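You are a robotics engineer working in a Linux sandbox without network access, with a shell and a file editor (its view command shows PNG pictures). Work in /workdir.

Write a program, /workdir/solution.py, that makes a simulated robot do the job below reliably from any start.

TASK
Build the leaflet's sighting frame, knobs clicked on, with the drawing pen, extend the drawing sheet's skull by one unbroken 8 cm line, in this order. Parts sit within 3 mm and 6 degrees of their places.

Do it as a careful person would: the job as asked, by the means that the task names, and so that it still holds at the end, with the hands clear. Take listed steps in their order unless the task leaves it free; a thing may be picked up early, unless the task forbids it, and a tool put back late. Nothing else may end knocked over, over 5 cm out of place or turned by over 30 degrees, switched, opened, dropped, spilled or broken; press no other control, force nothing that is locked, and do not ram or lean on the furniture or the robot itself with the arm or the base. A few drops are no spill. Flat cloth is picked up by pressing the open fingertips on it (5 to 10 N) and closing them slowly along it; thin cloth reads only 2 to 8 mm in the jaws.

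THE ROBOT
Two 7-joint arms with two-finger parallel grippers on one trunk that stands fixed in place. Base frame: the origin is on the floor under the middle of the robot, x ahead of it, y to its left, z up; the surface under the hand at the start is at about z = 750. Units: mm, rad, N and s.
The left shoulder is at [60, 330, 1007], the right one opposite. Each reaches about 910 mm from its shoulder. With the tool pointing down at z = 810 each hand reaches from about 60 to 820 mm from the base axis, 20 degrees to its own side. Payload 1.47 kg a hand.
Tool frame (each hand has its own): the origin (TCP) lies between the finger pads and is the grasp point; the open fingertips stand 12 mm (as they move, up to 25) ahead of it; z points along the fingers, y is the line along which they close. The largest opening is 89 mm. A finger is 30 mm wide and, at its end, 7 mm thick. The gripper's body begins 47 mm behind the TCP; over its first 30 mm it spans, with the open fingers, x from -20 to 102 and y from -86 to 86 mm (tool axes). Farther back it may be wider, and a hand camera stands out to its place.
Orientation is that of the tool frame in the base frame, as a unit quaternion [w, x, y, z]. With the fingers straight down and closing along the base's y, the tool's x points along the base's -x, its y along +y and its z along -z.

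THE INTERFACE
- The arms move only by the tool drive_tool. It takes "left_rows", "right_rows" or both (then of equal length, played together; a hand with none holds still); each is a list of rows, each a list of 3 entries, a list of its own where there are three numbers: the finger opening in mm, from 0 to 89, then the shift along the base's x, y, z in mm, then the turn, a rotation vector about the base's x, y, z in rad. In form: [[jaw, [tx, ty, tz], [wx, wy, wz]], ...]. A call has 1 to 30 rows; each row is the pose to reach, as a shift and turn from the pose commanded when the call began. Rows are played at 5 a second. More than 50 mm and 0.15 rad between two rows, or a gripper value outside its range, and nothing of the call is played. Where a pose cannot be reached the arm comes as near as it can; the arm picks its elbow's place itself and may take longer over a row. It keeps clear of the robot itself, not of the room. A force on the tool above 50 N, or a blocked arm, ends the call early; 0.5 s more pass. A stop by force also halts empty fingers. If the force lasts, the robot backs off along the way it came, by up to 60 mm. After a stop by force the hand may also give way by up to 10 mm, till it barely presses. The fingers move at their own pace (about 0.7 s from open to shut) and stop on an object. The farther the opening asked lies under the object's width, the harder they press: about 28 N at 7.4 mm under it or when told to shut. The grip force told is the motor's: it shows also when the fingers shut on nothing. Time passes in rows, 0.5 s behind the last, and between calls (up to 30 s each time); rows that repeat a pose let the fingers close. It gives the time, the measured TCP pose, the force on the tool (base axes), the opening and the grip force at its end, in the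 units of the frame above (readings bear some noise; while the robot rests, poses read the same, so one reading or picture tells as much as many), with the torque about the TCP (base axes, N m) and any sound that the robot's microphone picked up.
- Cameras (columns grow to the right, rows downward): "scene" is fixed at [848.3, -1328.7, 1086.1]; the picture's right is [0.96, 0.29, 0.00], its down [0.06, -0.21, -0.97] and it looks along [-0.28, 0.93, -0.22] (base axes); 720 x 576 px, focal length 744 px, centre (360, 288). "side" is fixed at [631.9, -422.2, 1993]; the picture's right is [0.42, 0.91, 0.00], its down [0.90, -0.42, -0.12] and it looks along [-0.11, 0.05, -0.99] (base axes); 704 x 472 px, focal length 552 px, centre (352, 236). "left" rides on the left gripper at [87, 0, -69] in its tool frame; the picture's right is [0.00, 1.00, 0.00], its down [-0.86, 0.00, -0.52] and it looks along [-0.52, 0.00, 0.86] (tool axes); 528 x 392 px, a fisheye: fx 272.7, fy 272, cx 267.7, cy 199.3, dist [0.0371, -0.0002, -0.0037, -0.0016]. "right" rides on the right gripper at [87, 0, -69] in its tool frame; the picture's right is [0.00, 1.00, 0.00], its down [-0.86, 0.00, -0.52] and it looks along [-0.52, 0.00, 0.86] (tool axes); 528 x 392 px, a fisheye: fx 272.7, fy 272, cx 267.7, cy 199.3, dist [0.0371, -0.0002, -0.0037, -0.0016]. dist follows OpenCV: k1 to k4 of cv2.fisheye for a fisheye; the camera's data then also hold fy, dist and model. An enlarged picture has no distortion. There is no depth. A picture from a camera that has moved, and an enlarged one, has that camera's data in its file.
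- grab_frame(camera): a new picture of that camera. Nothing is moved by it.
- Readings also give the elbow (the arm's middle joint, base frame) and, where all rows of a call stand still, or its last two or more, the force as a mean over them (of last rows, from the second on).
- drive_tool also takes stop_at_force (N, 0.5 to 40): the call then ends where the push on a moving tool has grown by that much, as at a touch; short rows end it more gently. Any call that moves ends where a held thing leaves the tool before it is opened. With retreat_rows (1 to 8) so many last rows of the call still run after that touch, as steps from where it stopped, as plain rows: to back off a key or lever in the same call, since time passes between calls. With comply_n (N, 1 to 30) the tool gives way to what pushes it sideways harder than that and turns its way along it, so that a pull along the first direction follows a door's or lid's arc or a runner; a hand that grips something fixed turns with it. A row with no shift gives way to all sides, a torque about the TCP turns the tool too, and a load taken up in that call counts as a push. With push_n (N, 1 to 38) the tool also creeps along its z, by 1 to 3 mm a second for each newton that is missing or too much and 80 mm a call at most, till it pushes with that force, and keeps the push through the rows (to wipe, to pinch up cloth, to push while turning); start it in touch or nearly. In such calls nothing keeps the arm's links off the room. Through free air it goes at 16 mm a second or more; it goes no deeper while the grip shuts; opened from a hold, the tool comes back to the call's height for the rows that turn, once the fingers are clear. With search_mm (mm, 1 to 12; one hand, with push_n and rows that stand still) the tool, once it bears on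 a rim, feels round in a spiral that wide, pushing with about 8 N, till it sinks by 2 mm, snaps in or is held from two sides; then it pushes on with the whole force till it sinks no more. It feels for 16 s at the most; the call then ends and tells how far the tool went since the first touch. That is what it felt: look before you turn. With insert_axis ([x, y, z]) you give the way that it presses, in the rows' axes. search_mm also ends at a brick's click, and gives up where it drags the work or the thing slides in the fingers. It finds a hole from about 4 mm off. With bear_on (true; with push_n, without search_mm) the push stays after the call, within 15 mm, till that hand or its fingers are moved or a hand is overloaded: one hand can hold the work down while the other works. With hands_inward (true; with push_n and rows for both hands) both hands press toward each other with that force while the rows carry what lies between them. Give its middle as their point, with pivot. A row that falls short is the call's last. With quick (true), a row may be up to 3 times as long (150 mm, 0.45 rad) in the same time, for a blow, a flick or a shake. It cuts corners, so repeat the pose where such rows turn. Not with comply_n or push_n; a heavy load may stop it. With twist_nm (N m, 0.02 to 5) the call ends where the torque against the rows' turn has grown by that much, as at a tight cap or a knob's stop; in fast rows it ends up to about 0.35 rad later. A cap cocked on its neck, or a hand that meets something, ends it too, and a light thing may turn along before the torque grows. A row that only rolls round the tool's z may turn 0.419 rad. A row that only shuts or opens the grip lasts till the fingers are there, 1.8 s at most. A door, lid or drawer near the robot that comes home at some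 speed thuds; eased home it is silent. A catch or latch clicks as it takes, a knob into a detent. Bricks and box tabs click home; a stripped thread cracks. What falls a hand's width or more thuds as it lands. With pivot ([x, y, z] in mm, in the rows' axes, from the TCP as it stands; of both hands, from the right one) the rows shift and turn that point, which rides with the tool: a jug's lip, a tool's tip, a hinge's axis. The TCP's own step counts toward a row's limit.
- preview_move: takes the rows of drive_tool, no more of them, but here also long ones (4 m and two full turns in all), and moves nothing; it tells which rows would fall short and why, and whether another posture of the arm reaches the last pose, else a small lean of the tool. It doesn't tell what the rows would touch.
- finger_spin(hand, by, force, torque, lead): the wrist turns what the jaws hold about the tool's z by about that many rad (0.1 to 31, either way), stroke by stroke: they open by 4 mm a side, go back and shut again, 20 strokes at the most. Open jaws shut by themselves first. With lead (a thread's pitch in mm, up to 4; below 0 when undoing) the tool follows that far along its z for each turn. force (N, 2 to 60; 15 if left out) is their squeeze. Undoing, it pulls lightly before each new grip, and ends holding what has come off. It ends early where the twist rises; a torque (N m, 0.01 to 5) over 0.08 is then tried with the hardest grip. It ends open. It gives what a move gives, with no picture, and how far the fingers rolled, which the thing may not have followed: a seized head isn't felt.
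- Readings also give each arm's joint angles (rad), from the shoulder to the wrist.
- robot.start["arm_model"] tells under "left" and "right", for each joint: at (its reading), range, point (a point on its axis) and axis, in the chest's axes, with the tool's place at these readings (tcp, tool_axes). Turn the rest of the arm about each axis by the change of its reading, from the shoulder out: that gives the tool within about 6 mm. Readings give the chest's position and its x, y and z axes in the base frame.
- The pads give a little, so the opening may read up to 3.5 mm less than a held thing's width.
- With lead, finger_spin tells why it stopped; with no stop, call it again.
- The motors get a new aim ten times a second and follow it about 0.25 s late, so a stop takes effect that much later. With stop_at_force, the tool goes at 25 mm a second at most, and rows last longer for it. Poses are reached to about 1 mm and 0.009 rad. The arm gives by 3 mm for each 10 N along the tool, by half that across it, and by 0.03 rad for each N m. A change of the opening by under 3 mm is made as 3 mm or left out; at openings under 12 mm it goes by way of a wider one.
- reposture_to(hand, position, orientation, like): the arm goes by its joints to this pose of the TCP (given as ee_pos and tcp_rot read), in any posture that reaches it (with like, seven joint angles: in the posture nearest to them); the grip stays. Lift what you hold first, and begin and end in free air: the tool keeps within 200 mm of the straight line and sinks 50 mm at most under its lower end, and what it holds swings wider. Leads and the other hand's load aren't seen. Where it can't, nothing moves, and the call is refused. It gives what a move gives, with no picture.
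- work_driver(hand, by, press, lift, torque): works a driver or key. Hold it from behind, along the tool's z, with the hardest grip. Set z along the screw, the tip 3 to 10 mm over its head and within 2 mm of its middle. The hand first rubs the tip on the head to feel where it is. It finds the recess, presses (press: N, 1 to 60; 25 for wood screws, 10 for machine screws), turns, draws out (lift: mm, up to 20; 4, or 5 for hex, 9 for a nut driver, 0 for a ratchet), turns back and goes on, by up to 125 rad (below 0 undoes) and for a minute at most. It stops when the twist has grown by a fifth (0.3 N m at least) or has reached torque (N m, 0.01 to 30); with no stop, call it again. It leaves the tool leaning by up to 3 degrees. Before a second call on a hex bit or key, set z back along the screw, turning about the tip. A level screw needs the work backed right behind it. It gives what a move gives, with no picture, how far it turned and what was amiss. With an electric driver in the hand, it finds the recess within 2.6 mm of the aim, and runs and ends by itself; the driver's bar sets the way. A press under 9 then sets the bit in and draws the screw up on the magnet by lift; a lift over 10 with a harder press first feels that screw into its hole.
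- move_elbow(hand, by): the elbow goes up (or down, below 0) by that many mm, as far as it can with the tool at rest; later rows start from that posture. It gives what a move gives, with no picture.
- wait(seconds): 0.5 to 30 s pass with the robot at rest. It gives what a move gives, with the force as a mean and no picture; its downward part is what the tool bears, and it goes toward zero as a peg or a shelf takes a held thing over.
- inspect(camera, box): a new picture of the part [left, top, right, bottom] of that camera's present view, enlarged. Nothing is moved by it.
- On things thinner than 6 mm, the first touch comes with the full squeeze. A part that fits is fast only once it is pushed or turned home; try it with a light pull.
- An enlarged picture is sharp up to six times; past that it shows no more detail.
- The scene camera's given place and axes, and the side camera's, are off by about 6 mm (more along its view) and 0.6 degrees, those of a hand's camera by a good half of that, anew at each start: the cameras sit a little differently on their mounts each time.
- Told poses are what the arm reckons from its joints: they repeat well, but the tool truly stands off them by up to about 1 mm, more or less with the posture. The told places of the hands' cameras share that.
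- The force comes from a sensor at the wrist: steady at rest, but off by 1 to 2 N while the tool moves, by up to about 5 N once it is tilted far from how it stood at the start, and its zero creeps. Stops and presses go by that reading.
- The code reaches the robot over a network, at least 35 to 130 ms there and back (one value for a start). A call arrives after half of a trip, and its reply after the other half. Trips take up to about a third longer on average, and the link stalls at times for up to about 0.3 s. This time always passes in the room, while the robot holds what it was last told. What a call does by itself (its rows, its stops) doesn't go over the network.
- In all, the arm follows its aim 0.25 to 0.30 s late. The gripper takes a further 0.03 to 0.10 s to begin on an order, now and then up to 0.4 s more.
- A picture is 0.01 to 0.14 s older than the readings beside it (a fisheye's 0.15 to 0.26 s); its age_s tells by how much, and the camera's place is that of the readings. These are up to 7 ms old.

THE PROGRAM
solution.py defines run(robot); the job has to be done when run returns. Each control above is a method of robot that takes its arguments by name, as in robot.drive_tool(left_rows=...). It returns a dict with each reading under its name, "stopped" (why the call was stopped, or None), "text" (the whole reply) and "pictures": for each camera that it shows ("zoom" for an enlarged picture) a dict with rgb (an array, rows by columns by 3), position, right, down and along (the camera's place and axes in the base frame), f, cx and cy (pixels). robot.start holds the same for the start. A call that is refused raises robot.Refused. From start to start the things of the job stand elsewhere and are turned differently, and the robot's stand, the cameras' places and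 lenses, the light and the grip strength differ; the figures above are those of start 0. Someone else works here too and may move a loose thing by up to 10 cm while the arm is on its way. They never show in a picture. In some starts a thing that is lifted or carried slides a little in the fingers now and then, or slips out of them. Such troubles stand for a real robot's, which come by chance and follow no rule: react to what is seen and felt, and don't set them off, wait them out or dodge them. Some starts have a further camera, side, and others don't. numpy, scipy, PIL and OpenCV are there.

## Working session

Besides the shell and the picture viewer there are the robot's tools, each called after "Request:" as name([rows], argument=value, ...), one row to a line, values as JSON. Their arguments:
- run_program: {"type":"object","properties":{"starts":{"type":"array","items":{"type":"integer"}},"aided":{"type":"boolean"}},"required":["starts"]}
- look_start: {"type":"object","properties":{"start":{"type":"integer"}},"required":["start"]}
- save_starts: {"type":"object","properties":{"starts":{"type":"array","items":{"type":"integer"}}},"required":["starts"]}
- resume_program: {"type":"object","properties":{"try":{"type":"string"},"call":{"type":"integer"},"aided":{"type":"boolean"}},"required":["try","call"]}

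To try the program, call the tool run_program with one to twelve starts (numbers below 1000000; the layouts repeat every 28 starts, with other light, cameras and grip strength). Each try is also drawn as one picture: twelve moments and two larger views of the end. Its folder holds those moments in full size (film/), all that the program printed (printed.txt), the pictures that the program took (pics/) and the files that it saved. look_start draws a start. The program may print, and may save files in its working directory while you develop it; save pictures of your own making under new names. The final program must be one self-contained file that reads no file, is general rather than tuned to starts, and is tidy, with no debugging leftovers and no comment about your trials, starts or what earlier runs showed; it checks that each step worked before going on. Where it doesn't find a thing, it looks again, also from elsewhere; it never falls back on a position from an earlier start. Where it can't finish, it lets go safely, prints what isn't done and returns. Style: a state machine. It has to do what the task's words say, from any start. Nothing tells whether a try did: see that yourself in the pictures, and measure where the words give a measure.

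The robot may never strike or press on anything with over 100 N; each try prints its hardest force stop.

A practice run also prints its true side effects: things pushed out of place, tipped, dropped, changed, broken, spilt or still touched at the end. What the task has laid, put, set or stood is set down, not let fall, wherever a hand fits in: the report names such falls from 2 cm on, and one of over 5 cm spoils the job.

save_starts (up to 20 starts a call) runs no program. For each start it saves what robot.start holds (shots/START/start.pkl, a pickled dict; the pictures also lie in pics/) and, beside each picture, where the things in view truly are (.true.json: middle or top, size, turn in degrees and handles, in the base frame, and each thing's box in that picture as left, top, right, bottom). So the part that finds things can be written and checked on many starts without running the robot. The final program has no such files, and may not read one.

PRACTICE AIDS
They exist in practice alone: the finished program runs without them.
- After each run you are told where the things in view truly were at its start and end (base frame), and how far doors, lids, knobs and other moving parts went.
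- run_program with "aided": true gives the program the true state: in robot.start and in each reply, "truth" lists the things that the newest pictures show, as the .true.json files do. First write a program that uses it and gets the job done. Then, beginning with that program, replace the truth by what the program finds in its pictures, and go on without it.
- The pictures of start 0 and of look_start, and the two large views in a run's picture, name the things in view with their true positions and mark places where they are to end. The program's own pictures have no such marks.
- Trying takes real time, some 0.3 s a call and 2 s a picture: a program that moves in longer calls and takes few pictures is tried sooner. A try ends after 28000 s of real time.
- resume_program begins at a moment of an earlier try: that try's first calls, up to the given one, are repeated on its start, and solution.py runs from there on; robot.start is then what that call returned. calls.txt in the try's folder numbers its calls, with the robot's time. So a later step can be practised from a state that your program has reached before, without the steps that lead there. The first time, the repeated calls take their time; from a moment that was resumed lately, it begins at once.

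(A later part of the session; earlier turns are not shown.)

```bash
cd /workdir && ls && wc -l src/*.py && ls dev
```

```text
dev
m.png
m1.png
old
pics
runs
shots
solution.py
src
start0
tab.py
tab2.py
   95 src/a_geometry.py
  138 src/b_shapes.py
   52 src/b_solids.py
  188 src/c_fit.py
  190 src/d_parts.py
  100 src/e_search.py
  211 src/f_arm.py
  112 src/g_bench.py
  221 src/h_plan.py
  424 src/j_job.py
 1731 total
_built.py
build.py
cal1.pkl
cal1.py
cal2.py
cal3.py
cal4.py
core.py
fit0.py
g.py
h_pen.py
lay.pkl
lay.py
lay2.pkl
lib0.py
m_collect.py
m_debug.py
mont.py
pl
tune.py
tune2.py
v1.py
vf.py
```

```bash
cd /workdir && cat src/j_job.py
```

```text
# ---------------------------------------------------------------------------- the job

GOOD_FIT = 0.4
MAX_SETBACKS = 8        # for any one part

# How far a pose may be off, along and about the axes, when it is fitted anew.
ON_A_TOP = (3, 3, 0.5, 0.002, 0.002, 0.03)
IN_A_SLOT = (2, 2, 0.3, 0.025, 0.005, 0.02)
ANYHOW = (3, 3, 4, 0.08, 0.08, 0.04)
IN_THE_JAWS = (3, 0.15, 3, 0.0012, 0.05, 0.0012)
SLID_DOWN = (0.2, 0.15, 3, 0.0012, 0.004, 0.0012)


class Job:
    """The state machine.  Each state is a method that returns the next state, or None at the end."""

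    def __init__(self, robot):
        self.robot = robot
        self.arms = [Arm(robot, 'right'), Arm(robot, 'left')]       # the working arm comes first
        self.parked = False                                         # whether the other is out of the way
        self.bench = Bench()
        self.part = self.way = self.home = self.line = None
        self.drawn = False
        self.setbacks = 0
        self.lean = np.zeros(3)                                     # how far the part's mate stands off its place

    def run(self):
        state = self.calibrate
        while state:
            try:
                state = state()
            except (Trouble, self.robot.Refused) as trouble:
                print(f'Setback: {trouble}')
                self.setbacks += 1
                state = self.recover if self.setbacks <= MAX_SETBACKS else self.give_up

    # ------------------------------------------------------------------ getting about

    @property
    def arm(self):
        return self.arms[0]

    def travel(self, arm, goal):
        """Take a hand, and what it holds, to a pose by a free way."""
        other = self.arms[arm is self.arm]
        obstacles = [*self.bench.obstacles(), *other.model.solids(other.joints, other.opening)]
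        start, end = find_route(arm, goal, np.array(obstacles))
        if arm.go(arm.model.forward(start)[0]) or arm.swing(start, end) or arm.go(goal):
            raise Trouble(f'the {arm.side} arm was stopped on its way')

    def park(self, arm):
        side = np.sign(arm.shoulder[1])
        self.travel(arm, hand_down((150, 700 * side, 1150), 0.4 * side))

    def take_turn(self, arm):
        """Make `arm` the working one, with the other parked at its side."""
        if arm is not self.arm:
            self.arms.reverse()
            self.parked = False
        if not self.parked:
            self.park(self.arms[1])
            self.parked = True

    def view(self, points, distance, **how):
        """An enlarged picture of some points from above; None if the camera cannot get there."""
        goal = outlook(self.arm, np.mean(points, axis=0), distance, self.bench.obstacles(), **how)
        if goal is None:
            return None
        self.travel(self.arm, goal)
        return self.arm.zoom(points)

    # ------------------------------------------------------------------ finding things

    def calibrate(self):
        for arm in self.arms:
            arm.go(at_height(arm.aim, max(arm.aim[2, 3], 1090)))
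            if not arm.calibrate():
                raise Trouble(f'the {arm.side} camera does not show its fingers')
        return self.survey

    def survey(self):
        """Look over the table with both hands and find the board, the base and the leaflet."""
        bench, shots, first = self.bench, {}, self.part is None
        self.parked = False
        for arm in self.arms:
            self.travel(arm, hand_down((400, 170 if arm.side == 'left' else -220, 1090), 0.0, 0.35))
            shots[arm.side] = arm.look()
        self.find_large(bench.board, shots['left'], 100, 300, range(-180, 0, 2))
        self.find_large(bench.base, shots['right'], -150, 330, range(0, 360, 3))
        self.find_large(bench.leaflet, shots['right'], -600, 220, range(-110, -70, 2))
        if first:
            self.find_parts(shots['left'], shots['right'])
        return self.use if self.arm.part else self.choose

    def find_large(self, thing, shot, y, reach, degrees):
        """Find one of the large things in an overview; one that was found before may have been moved."""
        around, yaws, known = flat(400, y, TABLE_Z), np.radians(degrees), thing.pose is not None
        if known:
            around, reach, yaws = thing.pose, 130, np.radians(range(-45, 46, 3))
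        others = [*self.bench.screens(thing), *self.arm.screens()]
        guesses = search_outline(shot, thing.shape, around, reach, yaws, 3)
        found = best_fit([shot], thing.shape, guesses, ON_A_TOP, others)
        if known and best_fit([shot], thing.shape, [thing.pose], np.divide(ON_A_TOP, 3), others).support > found.support - 0.06:
            return
        if found.support < GOOD_FIT:
            raise Trouble(f'the {thing.name} was not found')
        self.bench.move(thing, levelled(found.pose, TABLE_Z))

    def find_parts(self, left, right):
        """Take the parts to be in their places on the board; the small ones may stand beside it."""
        bench, board = self.bench, self.bench.board
        parts = [part for part in bench.parts if part.slot]
        board.pose = max(turned_poses(board.pose, 2), key=lambda T: sum(
            best_fit([left], part.shape, [T @ pose(part.slot)], IN_A_SLOT).support for part in parts[:3]))
        for part in parts:
            part.pose = board.pose @ pose(part.slot)
            if part.tint is None or any(search_colour(shot, part.tint, 1.8 * part.height, apply(part.pose, part.middle),
                                                      10 + part.height) for shot in (left, right)):
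                continue
            spots = search_colour(right, part.tint, 1.8 * part.height, [400, -150, TABLE_Z] + part.middle, 330)
            spots = [spot for spot in spots if not bench.covers(board, spot)]
            part.pose = flat(*spots[0][:2], TABLE_Z) if spots else None

    def search(self):
        """Look for a part whose place is not known: where it was last seen, then all over the table."""
        part, bench = self.part, self.bench
        spots = [np.array([x, y, TABLE_Z]) for x in (370, 650) for y in (-420, -160, 100, 360)]
        near = np.array([600, -50, TABLE_Z]) if part.last_seen is None else np.r_[part.last_seen[:2], TABLE_Z]
        for slant in ((0, 0, 0), (0.3, 0.3, 0)):
            for spot in [near, *sorted(spots, key=lambda spot: norm(spot - near))]:
                self.take_turn(min(self.arms, key=lambda arm: norm(spot - arm.shoulder) - 200 * (arm is self.arm)))
                shot = self.view(square(spot, SEARCH_REACH), 340, slant=slant)
                guesses = guess_poses(shot, part, spot, bench) if shot else []
                part.pose = self.confirm(guesses) if guesses else None
                if part.pose is not None:
                    return self.check if part.slot and is_near(part, bench.seat(part), 3) else self.choose
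        print(f'The {part.name} cannot be found.')
        return self.give_up

    def confirm(self, guesses):
        """Look closely at guesses of the part's pose, and at the best from a second side; None if all fail."""
        part, others, looks = self.part, self.bench.screens(), []
        for T in guesses:
            shot = self.arm.zoom(corners(part, T))
            if shot:
                looks.append((fit_shape([(shot, part.shape)], T, ON_A_TOP, pivot(part, T), others), shot))
        level, shot = max(looks, key=lambda look: look[0].evidence, default=(Fit(None, 0, 0), None))
        if level.evidence < GOOD_FIT - 0.1:
            return None
        T, views = level.pose, [(shot, part.shape)]
        sides = circle(6) * 0.5 + unit(shot.eye - T[:3, 3]) * (1, 1, 0)
        for slant in sorted(sides, key=lambda slant: hidden_share(part, T, slant, others)):
            second = self.view(corners(part, T), 280, slant=slant)
            if second:
                views.append((second, part.shape))
                break
        level, free = (fit_shape(views, T, prior, pivot(part, T), others) for prior in (ON_A_TOP, ANYHOW))
        found = free if free.support > level.support + 0.04 else level
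        return found.pose if found.evidence > GOOD_FIT + 0.1 else None

    # ------------------------------------------------------------------ taking a part

    def choose(self):
        """Pick the next part, and the arm and grip that suit both its place and where it goes."""
        bench = self.bench
        part = next((part for part in bench.parts if not part.done), None)
        if part is not self.part:
            self.part, self.setbacks = part, 0
        if part is None:
            return self.withdraw
        if part.pose is None:
            return self.search
        if part is bench.pen:
            self.way = plan_pen_way(bench, self.arms, part.pose if self.home is None else self.home, self.drawn)
        else:
            self.way = plan_way(bench, part, self.arms)
        if self.way is None:
            raise Trouble(f'there is no way to take the {part.name}')
        part.pose = self.way.starts[0]
        self.take_turn(self.way.arm)
        return self.approach

    def approach(self):
        """Hover over the part and see exactly where it is."""
        arm, part, T = self.arm, self.part, self.part.pose
        hover = raised(T @ self.way.grip, RISE)
        aside = hover[:3, 1] * np.sign(hover[:3, 1] @ (arm.shoulder - hover[:3, 3]))
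        self.travel(arm, shifted(hover, part.peek * aside))
        if arm.jaw < WIDE_OPEN:
            arm.set_jaw(WIDE_OPEN)
        views, others = [(arm.zoom(corners(part)), part.shape)], self.bench.screens(part)
        if lean_of(T) > 0.02:
            found = fit_shape(views, T, (2, 2, 0.5, 0.01, 0.01, 0.02), pivot(part, T), others)
            part.pose = found.pose
        else:
            found = fit_shape(views, T, (5, 5, 0.3, 0, 0, 0) if part.tint else IN_A_SLOT, others=others)
            foot = apply(found.pose, 0 * UP if part.peek else part.middle)
            part.pose = flat(*foot[:2], T[2, 3], yaw_of(found.pose))
        if found.support < GOOD_FIT:
            raise Trouble(f'the {part.name} is not where it was')
        return self.grasp

    def grasp(self):
        arm, part, way = self.arm, self.part, self.way
        goal = part.pose @ way.grip
        arm.set_jaw(way.width + way.play)
        arm.move(raised(goal, 40))
        if arm.move(goal, 10, stop_at_force=4):
            if (arm.tool - goal)[2, 3] > 3:
                raise Trouble(f'the fingers met something beside the {part.name}')
            arm.move(raised(arm.aim, 1))
        arm.set_jaw(0)
        if not -3.5 < arm.opening - way.width < 1.5:
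            raise Trouble(f'the fingers missed the {part.name}')
        if part is self.bench.pen and self.home is None:
            self.home = part.pose
        arm.part, arm.held = part, shifted(inverse(way.grip), apply(inverse(arm.tool), goal[:3, 3]) * (1, 0, 1))
        part.pose = None
        if arm.move(raised(arm.aim, 30), 10):
            raise Trouble(f'the {part.name} does not come free')
        return self.use

    def use(self):
        """Go on with the held part."""
        if self.way.purpose == 'seat':
            return self.carry
        if self.way.purpose == 'draw':
            return self.read_sketch if self.line is None else self.draw
        return self.lay

    def measure_held(self, *close_ups):
        """See how the part lies in the jaws, in case that it has slid."""
        arm, part = self.arm, self.part
        whole = arm.zoom(corners(part, arm.tool @ arm.held), 8)
        views = [(shot, part.shape) for shot in (whole, *close_ups) if shot]
        found = fit_shape(views, whole.tool @ arm.held, SLID_DOWN if part.name == 'knob' else IN_THE_JAWS, whole.tool)
        if found.support < GOOD_FIT:
            raise Trouble(f'the {part.name} is not in the jaws as it was')
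        arm.held = inverse(whole.tool) @ found.pose

    def let_go(self, rise):
        arm, part = self.arm, self.part
        part.pose, arm.part = arm.tool @ arm.held, None
        arm.set_jaw(self.way.width + TIGHT_PLAY)
        arm.move(raised(arm.aim, rise), 20)

    def lay(self):
        """Set the held part down at the end of its way."""
        arm, part, end = self.arm, self.part, self.way.end
        goal = end @ inverse(arm.held)
        self.travel(arm, raised(goal, 35))
        arm.move(raised(goal, -6), 5, stop_at_force=3)
        if (arm.tool - goal)[2, 3] > 12:
            raise Trouble(f'something is in the way of the {part.name}')
        self.let_go(RISE)
        part.pose = end
        return self.check if part is self.bench.pen else self.choose

    # ------------------------------------------------------------------ seating a part

    def seat(self):
        """The held part's pose in its seat, turned as its way has it."""
        seat = self.bench.seat(self.part)
        return min(turned_poses(seat, self.part.turns), key=lambda T: norm(turn_between(T, self.way.end)))

    def goal(self):
        """Where the tool has to be for the held part to sit in its seat."""
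        return shifted(self.seat(), self.lean) @ inverse(self.arm.held)

    def carry(self):
        self.lean = np.zeros(3)
        self.travel(self.arm, raised(self.goal(), self.part.entry + HOVER))
        return self.align

    def align(self):
        """See how the part lies in the jaws and where its seat is, and line them up."""
        arm, part, bench, base = self.arm, self.part, self.bench, self.bench.base
        eye = (arm.tool @ arm.mount)[:3, 3]
        mate = min(part.mates, key=lambda mate: norm(mate.pose[:3, 3] - eye), default=None)
        mouth = apply(mate.pose, UP * (mate.height - 8)) if mate else apply(self.seat(), UP * part.entry)
        close = arm.zoom([mouth, mouth + HOVER * UP], 18)
        self.measure_held(close)
        views = [(shot, base.shape) for shot in (arm.zoom(corners(base), 5), close) if shot]
        found = fit_shape(views, base.pose, (2, 2, 0.2, 0.001, 0.001, 0.015),
                          others=[*bench.screens(base), *arm.screens()])
        if found.support < GOOD_FIT:
            raise Trouble('the base is not where it was')
        bench.move(base, levelled(found.pose, TABLE_Z))
        if len(part.mates) == 1:
            found = fit_shape([(close, mate.shape)], mate.pose, (1, 1, 0.3, 0.003, 0.003, 0.01), pose(mouth),
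                              [*bench.screens(mate), *arm.screens()])
            if found.support > GOOD_FIT:
                top = UP * (mate.height - 8)
                self.lean = (apply(found.pose, top) - apply(bench.seat(mate), top)) * (1, 1, 0)
        arm.move(raised(self.goal(), part.entry + 2), 10)
        return self.insert

    def insert(self):
        """Lower the part until it touches; where it lands on a rim, feel round for the opening."""
        arm, part, goal = self.arm, self.part, self.goal()
        arm.sounds = ''
        for feel in (True, True, False):
            arm.move(raised(goal, part.fall or -3), 5, stop_at_force=5)
            short = (arm.tool - goal)[2, 3] - part.fall
            if short < (7.5 if part.name == 'knob' else 3.5):
                return self.release
            if feel:
                arm.follow([arm.aim] * 2, push_n=8, search_mm=3, insert_axis=[0, 0, -1])
                arm.move(at_height(goal, arm.tool[2, 3] + 1))
        raise Trouble(f'the {part.name} stops {short:.0f} mm short of its seat')

    def release(self):
        self.let_go(lift_off(self.part))
        self.part.pose = shifted(self.seat(), self.lean)
        return self.press if self.part.name == 'knob' else self.check

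    def press(self):
        """Push a knob home with the closed fingertips, taking out the arm's sideways give."""
        arm, part = self.arm, self.part
        touch = hand_down((0, 0, part.height + fingertip(0)))
        touch = easiest(arm, turned_poses(part.pose, ROUND), touch, 40, 0, self.bench.obstacles(part))[0] @ touch
        arm.set_jaw(0)
        self.travel(arm, raised(touch, 12))
        arm.move(raised(touch, -4), 4, stop_at_force=3)
        for _ in range(16):
            if 'snap' in arm.sounds or arm.force[2] > 42:
                break
            arm.move(shifted(arm.aim, [*(touch - arm.tool)[:2, 3], -np.clip(0.3 * (48 - arm.force[2]), 1, 3)]))
        arm.move(raised(touch, 40), 4)
        if 'snap' not in arm.sounds:
            raise Trouble('the knob did not click')
        return self.check

    def check(self):
        """See that the part is where it belongs."""
        arm, part, bench = self.arm, self.part, self.bench
        arm.set_jaw(WIDE_OPEN)
        found = fit_shape([(arm.zoom(corners(part)), part.shape)], part.pose, (1.5, 1.5, 1.5, 0.015, 0.015, 0.03),
                          pivot(part, part.pose), bench.screens(part))
        placed, part.pose = part.pose, found.pose
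        if found.support < GOOD_FIT or not is_near(part, placed, 15 if part is bench.pen else 3):
            raise Trouble(f'the {part.name} is not in its place')
        part.pose, part.done = placed, True
        return self.choose

    # ------------------------------------------------------------------ drawing

    def read_sheet(self, centre, reach):
        """A top view of the sheet round a point, taken past the held pen; None if there is none."""
        centre = np.r_[centre[:2], SHEET_Z]
        shot = self.view(square(centre, reach), 280, bearing=(0.1, 0.3, 0))
        return InkView(shot, centre, reach, self.arm.screens()) if shot else None

    def read_sketch(self):
        """Find the sketch and settle where the line goes."""
        for offset in [0 * UP, *150 * circle(6)]:
            view = self.read_sheet(self.home[:3, 3] + offset, 120)
            if view and len(view.sketch()) > 300:
                self.line = plan_line(self.read_sheet(view.sketch().mean(0), 120))
                return self.draw
        raise Trouble('the sketch was not found')

    def draw(self):
        """Set the pen's tip on the sketch and draw the line in one stroke."""
        arm, (start, end), obstacles = self.arm, self.line, self.bench.obstacles()
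        grip, slope = inverse(arm.held), np.pi / 2 - lean_of(self.way.end)
        T = min(writing_poses(self.way.starts[0], start, slope), key=lambda T: sum(
            strain(arm, shifted(T, way) @ grip, 30, self.way.width, obstacles) for way in (0, end - start)))
        self.travel(arm, raised(T @ grip, 25))
        self.measure_held()
        goal = T @ inverse(arm.held)
        arm.move(raised(goal, 6), 10)
        arm.rest()
        free = arm.force
        if not arm.move(raised(goal, -8), 1, stop_at_force=2):
            raise Trouble('the pen does not meet the paper')
        goal = at_height(goal, arm.tool[2, 3] - 2)
        arm.move(goal)
        arm.rest()
        print('DBG press', (arm.force - free).round(1))
        arm.move(shifted(goal, end - start), 3)
        arm.rest()
        print('DBG press', (arm.force - free).round(1))
        arm.move(raised(arm.aim, 30), 6)
        return self.check_line

    def check_line(self):
        start, end = self.line
        view = self.read_sheet((start + end) / 2, 70)
        self.drawn = True
        home = easiest(self.arm, turned_poses(self.home, 36), inverse(self.arm.held), RISE,
                       self.way.width + TIGHT_PLAY, self.bench.obstacles())[0]
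        self.way = replace(self.way, purpose='lay', end=home)
        return self.lay

    # ------------------------------------------------------------------ setbacks and endings

    def recover(self):
        """Get clear, and forget where the part was unless it is still held."""
        arm, part = self.arm, self.part
        if part is None:
            return self.calibrate
        if arm.part and arm.opening < 1.5:
            part.last_seen, arm.part = apply(arm.tool @ arm.held, part.middle), None
        elif part.pose is not None:
            part.last_seen, part.pose = apply(part.pose, part.middle), None
        if not arm.part:
            arm.set_jaw(min(WIDE_OPEN, arm.opening + TIGHT_PLAY))
        arm.move(raised(arm.aim, np.clip(1000 - arm.aim[2, 3], 0, 150)), 10)
        if not arm.part:
            arm.set_jaw(WIDE_OPEN)
        return self.survey

    def give_up(self):
        print('Not done:', ', '.join(part.name for part in self.bench.parts if not part.done))
        return None

    def withdraw(self):
        self.park(self.arm)
        return None


def run(robot):
    Job(robot).run()
```

```bash
cd /workdir && cat src/a_geometry.py src/b_shapes.py src/b_solids.py
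```

```text
"""Builds the leaflet's sighting frame, then extends the skull sketch with the drawing pen.

Units are mm, rad, N and s.  A pose is a 4 x 4 matrix in the base frame unless its name or
comment says otherwise.  Everything is found with the two hand cameras: coarsely by colour and
pattern on a rectified view of the table, then finely by fitting the edges of the parts' shapes.
"""
import time
from dataclasses import dataclass, replace
from itertools import product

import cv2
import numpy as np
from scipy.ndimage import gaussian_filter1d
from scipy.spatial.transform import Rotation

UP = np.array([0.0, 0.0, 1.0])


class Trouble(Exception):
    """A step did not work out."""


# ---------------------------------------------------------------------------- poses

def pose(shift=(0, 0, 0), turn=(0, 0, 0)):
    T = np.eye(4)
    T[:3, :3] = Rotation.from_rotvec(turn).as_matrix()
    T[:3, 3] = shift
    return T


def flat(x, y, z, yaw=0.0):
    return pose((x, y, z), (0, 0, yaw))


def inverse(T):
    return np.linalg.inv(T)


def apply(T, points):
    return np.asarray(points, float) @ T[:3, :3].T + T[:3, 3]


def shifted(T, by):
    T = T.copy()
    T[:3, 3] += by
    return T


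def raised(T, dz):
    return shifted(T, UP * dz)


def at_height(T, z):
    return raised(T, z - T[2, 3])


def turn_between(A, B):
    """The rotation vector, in base axes, that takes A's orientation to B's."""
    return Rotation.from_matrix(B[:3, :3] @ A[:3, :3].T).as_rotvec()


def yaw_of(T):
    return np.arctan2(T[1, 0], T[0, 0])


def levelled(T, z):
    return flat(*T[:2, 3], z, yaw_of(T))


def lean_of(T):
    return np.arccos(np.clip(T[2, 2], -1, 1))


def norm(v):
    return np.linalg.norm(v, axis=-1)


def unit(v):
    v = np.asarray(v, float)
    return v / np.maximum(norm(v), 1e-9)[..., None]


def wrap(angle, period=2 * np.pi):
    return (angle + period / 2) % period - period / 2


def hand_down(point, yaw=0.0, pitch=0.0, roll=0.0):
    """A tool pose whose fingers point down, with the camera looking toward `yaw`.

    A positive pitch leans the hand away from its camera's side, which lifts the camera.
    """
    return flat(*point, yaw) @ pose(turn=(roll, 0, 0)) @ pose(turn=(0, np.pi + pitch, 0))


# ---------------------------------------------------------------------------- shapes

class Shape:
    """The edges that a thing shows to a camera, and the solids that hide what is behind it."""

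    SPACING = 2.0

    def __init__(self, on_hand=False):
        self.on_hand = on_hand
        self.marks, self.cones, self.boxes, self.drums = [], [], [], []

    def _mark(self, points, along, faces, dark=0.0, sharp=True):
        """Edge points between two faces; unless sharp, they show only as part of the outline."""
        columns = (points, along, dark, faces[0], faces[-1], sharp)
        self.marks.append(np.stack([np.broadcast_to(c, points.shape) for c in columns], 1))
        return self

    def line(self, a, b, faces=(0.0,), dark=0.0, spacing=SPACING):
        """A straight edge; `dark` points to its darker side where that is known."""
        a, b = np.array(a, float), np.array(b, float)
        n = max(2, int(norm(b - a) / spacing))
        return self._mark(a + (b - a) * ((np.arange(n) + 0.5) / n)[:, None], unit(b - a), faces, dark)

    def hole(self, centre, radius):
        """The rim of a round hole in an upward face."""
        out = circle(max(16, int(5 * radius)))
        return self._mark(centre + radius * out, np.cross(UP, out), [UP], -out)

    def block(self, low, high):
        self.boxes.append((low, high))
        return self

    def box(self, low, high, axes=(0, 1, 2), spacing=SPACING):
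        """A block with its edges along the given axes."""
        corners, eye = np.array([low, high], float), np.eye(3)
        for k in axes:
            i, j = (k + 1) % 3, (k + 2) % 3
            for si, sj in ((0, 0), (0, 1), (1, 0), (1, 1)):
                ends = corners.copy()
                ends[:, i], ends[:, j] = corners[si, i], corners[sj, j]
                self.line(*ends, [eye[i] * (2 * si - 1), eye[j] * (2 * sj - 1)], spacing=spacing)
        return self.block(low, high)

    def dark_bar(self, low, high, axis, spacing):
        """The outline of a dark bar along an axis, too thin to hide anything."""
        bar = Shape().box(low, high, (axis,), spacing)
        for marks in bar.marks:
            faces = marks[0, 3:5]
            self._mark(marks[:, 0], marks[:, 1], faces, -faces.sum(0), sharp=False)
        return self

    def turned(self, *profile):
        """A body turned about z, from its (radius, height) corners going up the outside."""
        corners = np.array(profile, float)
        normals = unit(np.diff(corners, axis=0) @ [[0, -1], [1, 0]])
        for (radius, z), pair in zip(corners[1:], zip(normals, normals[1:])):
            out = circle(max(16, int(5 * radius)))
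            self._mark(radius * out + z * UP, np.cross(UP, out), [n[0] * out + n[1] * UP for n in pair],
                       sharp=pair[0] @ pair[1] < 0.75)
        for a, b, normal in zip(corners, corners[1:], normals):
            if normal[0] > 0.05:
                self.cones.append((a, b, normal))
                cuts = np.linspace(a, b, 2 + int(abs(a[0] - b[0])))
                self.drums += [(min(p[0], q[0]), p[1], q[1]) for p, q in zip(cuts, cuts[1:])]
        return self

    def edges(self, eye):
        """Points, directions and dark sides of the edges visible from `eye`."""
        marks = np.concatenate(self.marks)
        facing = np.einsum('nfi,ni->nf', marks[:, 3:5], unit(eye - marks[:, 0]))
        shown = (facing.max(1) > 0.02) & ((marks[:, 5, 0] > 0) | (facing.min(1) < 0))
        found = [marks[shown | ~marks[:, 3].any(1), :3]]
        for a, b, normal in self.cones:
            cosine = (a[0] - normal[1] / normal[0] * (eye[2] - a[1])) / max(norm(eye[:2]), 1e-6)
            n = max(1, int(norm(b - a) / self.SPACING * 1.5))
            for side in (-1, 1) if abs(cosine) < 1 else ():
                angle = np.arctan2(eye[1], eye[0]) + side * np.arccos(cosine)
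                axes = np.array([[np.cos(angle), np.sin(angle), 0], UP])
                points = (a + (b - a) * ((np.arange(n) + 0.5) / n)[:, None]) @ axes
                found.append(np.stack([points, 0 * points + unit(b - a) @ axes, 0 * points], 1))
        found = np.concatenate(found)
        found = found[~self.hides(found[:, 0], eye, slack=0.3)]
        return found[:, 0], found[:, 1], found[:, 2]

    def hides(self, points, eye, slack=0.0):
        """Which points have one of the solids, shrunk by `slack`, between them and the eye."""
        ray = eye - points
        ray = np.where(np.abs(ray) < 1e-9, 1e-9, ray)
        points = points + slack * unit(ray)
        hidden = np.zeros(points.shape[:-1], bool)
        for low, high in np.array(self.boxes, float):
            a, b = (low + slack - points) / ray, (high - slack - points) / ray
            enter, leave = np.minimum(a, b).max(-1), np.maximum(a, b).min(-1)
            hidden |= (enter < leave) & (leave > 0) & (enter < 1)
        spot, level = points[..., :2], ray[..., :2]
        nearest = -np.sum(spot * level, -1) / np.sum(level ** 2, -1)
        for radius, z0, z1 in self.drums:
            a, b = (z0 - points[..., 2]) / ray[..., 2], (z1 - points[..., 2]) / ray[..., 2]
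            first, last = np.maximum(np.minimum(a, b), 0), np.minimum(np.maximum(a, b), 1)
            gap = norm(spot + np.clip(nearest, first, last)[..., None] * level)
            hidden |= (first < last) & (gap < radius - slack)
        return hidden


def circle(count):
    angle = np.linspace(0, 2 * np.pi, count, endpoint=False)
    return np.column_stack([np.cos(angle), np.sin(angle), 0 * angle])


def fingertip(opening):
    """How far the fingertips stand ahead of the TCP; they swing on 55 mm links."""
    return np.sqrt(55 ** 2 - (opening / 2 - 9) ** 2) - 30.1


def finger_outline(opening):
    """The fingers' outline as the hand camera sees it, in the tool frame."""
    shape, h, tip = Shape(on_hand=True), opening / 2, fingertip(opening) - 1
    for a, b, dark in (((-14.6, h, tip - 30), (-14.6, h, tip - 4), (0, 1, 0)),
                       ((-12, h, tip), (11, h, tip), (0, 0, -1)),
                       ((16, h + 6.93, tip - 14), (16, h + 6.93, tip - 4), (0, -1, 0)),
                       ((16, h + 2.5, tip - 1.2), (16, h + 6, tip - 1.2), (0, 0, -1))):
        for side in ((1, 1, 1), (1, -1, 1)):
            shape.line(np.multiply(a, side), np.multiply(b, side), dark=np.multiply(dark, side),
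                       spacing=0.8)
    return shape


def finger_blocks(opening):
    """The fingers, their links and the palm in the tool frame, a little enlarged."""
    shape, h, tip = Shape(), opening / 2, fingertip(opening)
    for side in (-1, 1):
        for x, y0, y1, z1 in ((17.5, h - 0.8, h + 8, tip + 1), (12, h, h + 16, tip - 8),
                              (17, h + 5, h + 48, tip - 36), (17, 7, 60, -40)):
            ys = sorted((side * y0, side * y1))
            shape.block((-x, ys[0], -80), (x, ys[1], z1))
    return shape.block((-30, -55, -150), (33, 55, -44))


# ---------------------------------------------------------------------------- clearance
# A solid is a box given as a 4 x 4 matrix: its three half edges, then its middle.

FAR = 60.0


def solid(low, high):
    low, high = np.array(low, float), np.array(high, float)
    return pose((low + high) / 2) @ np.diag([*np.abs(high - low) / 2, 1])


def upright(half_x, half_y, height):
    return solid((-half_x, -half_y, 0), (half_x, half_y, height))


def beam(a, b, half_thick, half_wide):
    """A box from point a to point b, whose width lies level."""
    a, b = np.array(a, float), np.array(b, float)
    side = unit(np.cross(b - a, UP) + 1e-6)
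    T = pose((a + b) / 2)
    T[:3, :3] = np.column_stack([(b - a) / 2, half_wide * side, half_thick * unit(np.cross(b - a, side))])
    return T


def gaps(moving, fixed):
    """For each fixed solid, a lower bound of its distance from the moving ones, FAR at most."""
    moving, fixed = np.reshape(moving, (-1, 4, 4))[:, :3], np.reshape(fixed, (-1, 4, 4))[:, :3]
    between = moving[:, None, :, 3] - fixed[None, :, :, 3]
    spans = np.abs(moving[:, None, :, :3]).sum(-1) + np.abs(fixed[None, :, :, :3]).sum(-1)
    i, j = np.nonzero(np.all(np.abs(between) < spans + FAR, axis=-1))
    a, b = moving[i, :, :3].transpose(0, 2, 1), fixed[j, :, :3].transpose(0, 2, 1)
    axes = unit(np.concatenate([a, b, np.cross(a[:, :, None], b[:, None]).reshape(-1, 9, 3)], 1))
    reach = np.abs(axes @ np.concatenate([a, b], 1).transpose(0, 2, 1)).sum(-1)
    apart = np.abs(axes @ between[i, j, :, None])[..., 0] - reach
    found = np.full(len(fixed), FAR)
    np.minimum.at(found, j, apart.max(1, initial=-FAR))
    return found


def hand_solids(opening):
    """The gripper, its camera and the last joint in the tool frame."""
    h, tip = opening / 2, fingertip(opening)
    found = [solid((-20, -50, -77), (29, 50, -47)), solid((-37, -50, -152), (37, 50, -77)),
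             solid((-56, -17, -119), (-33, 17, -82)), solid((-50, -50, -260), (50, 50, -152)),
             beam((80.5, 0, -89), (102, 0, -77), 12.5, 14), beam((36, 0, -122), (82, 0, -92), 7, 14)]
    for side in (-1, 1):
        found += [solid((-16, side * h, tip - 40), (16, side * (h + 7.5), tip)),
                  solid((-12, side * h, tip - 40), (12, side * (h + 16), tip - 8)),
                  solid((-19, side * h, -80), (19, side * max(60, h + 42), tip - 37))]
    return np.array(found)
```

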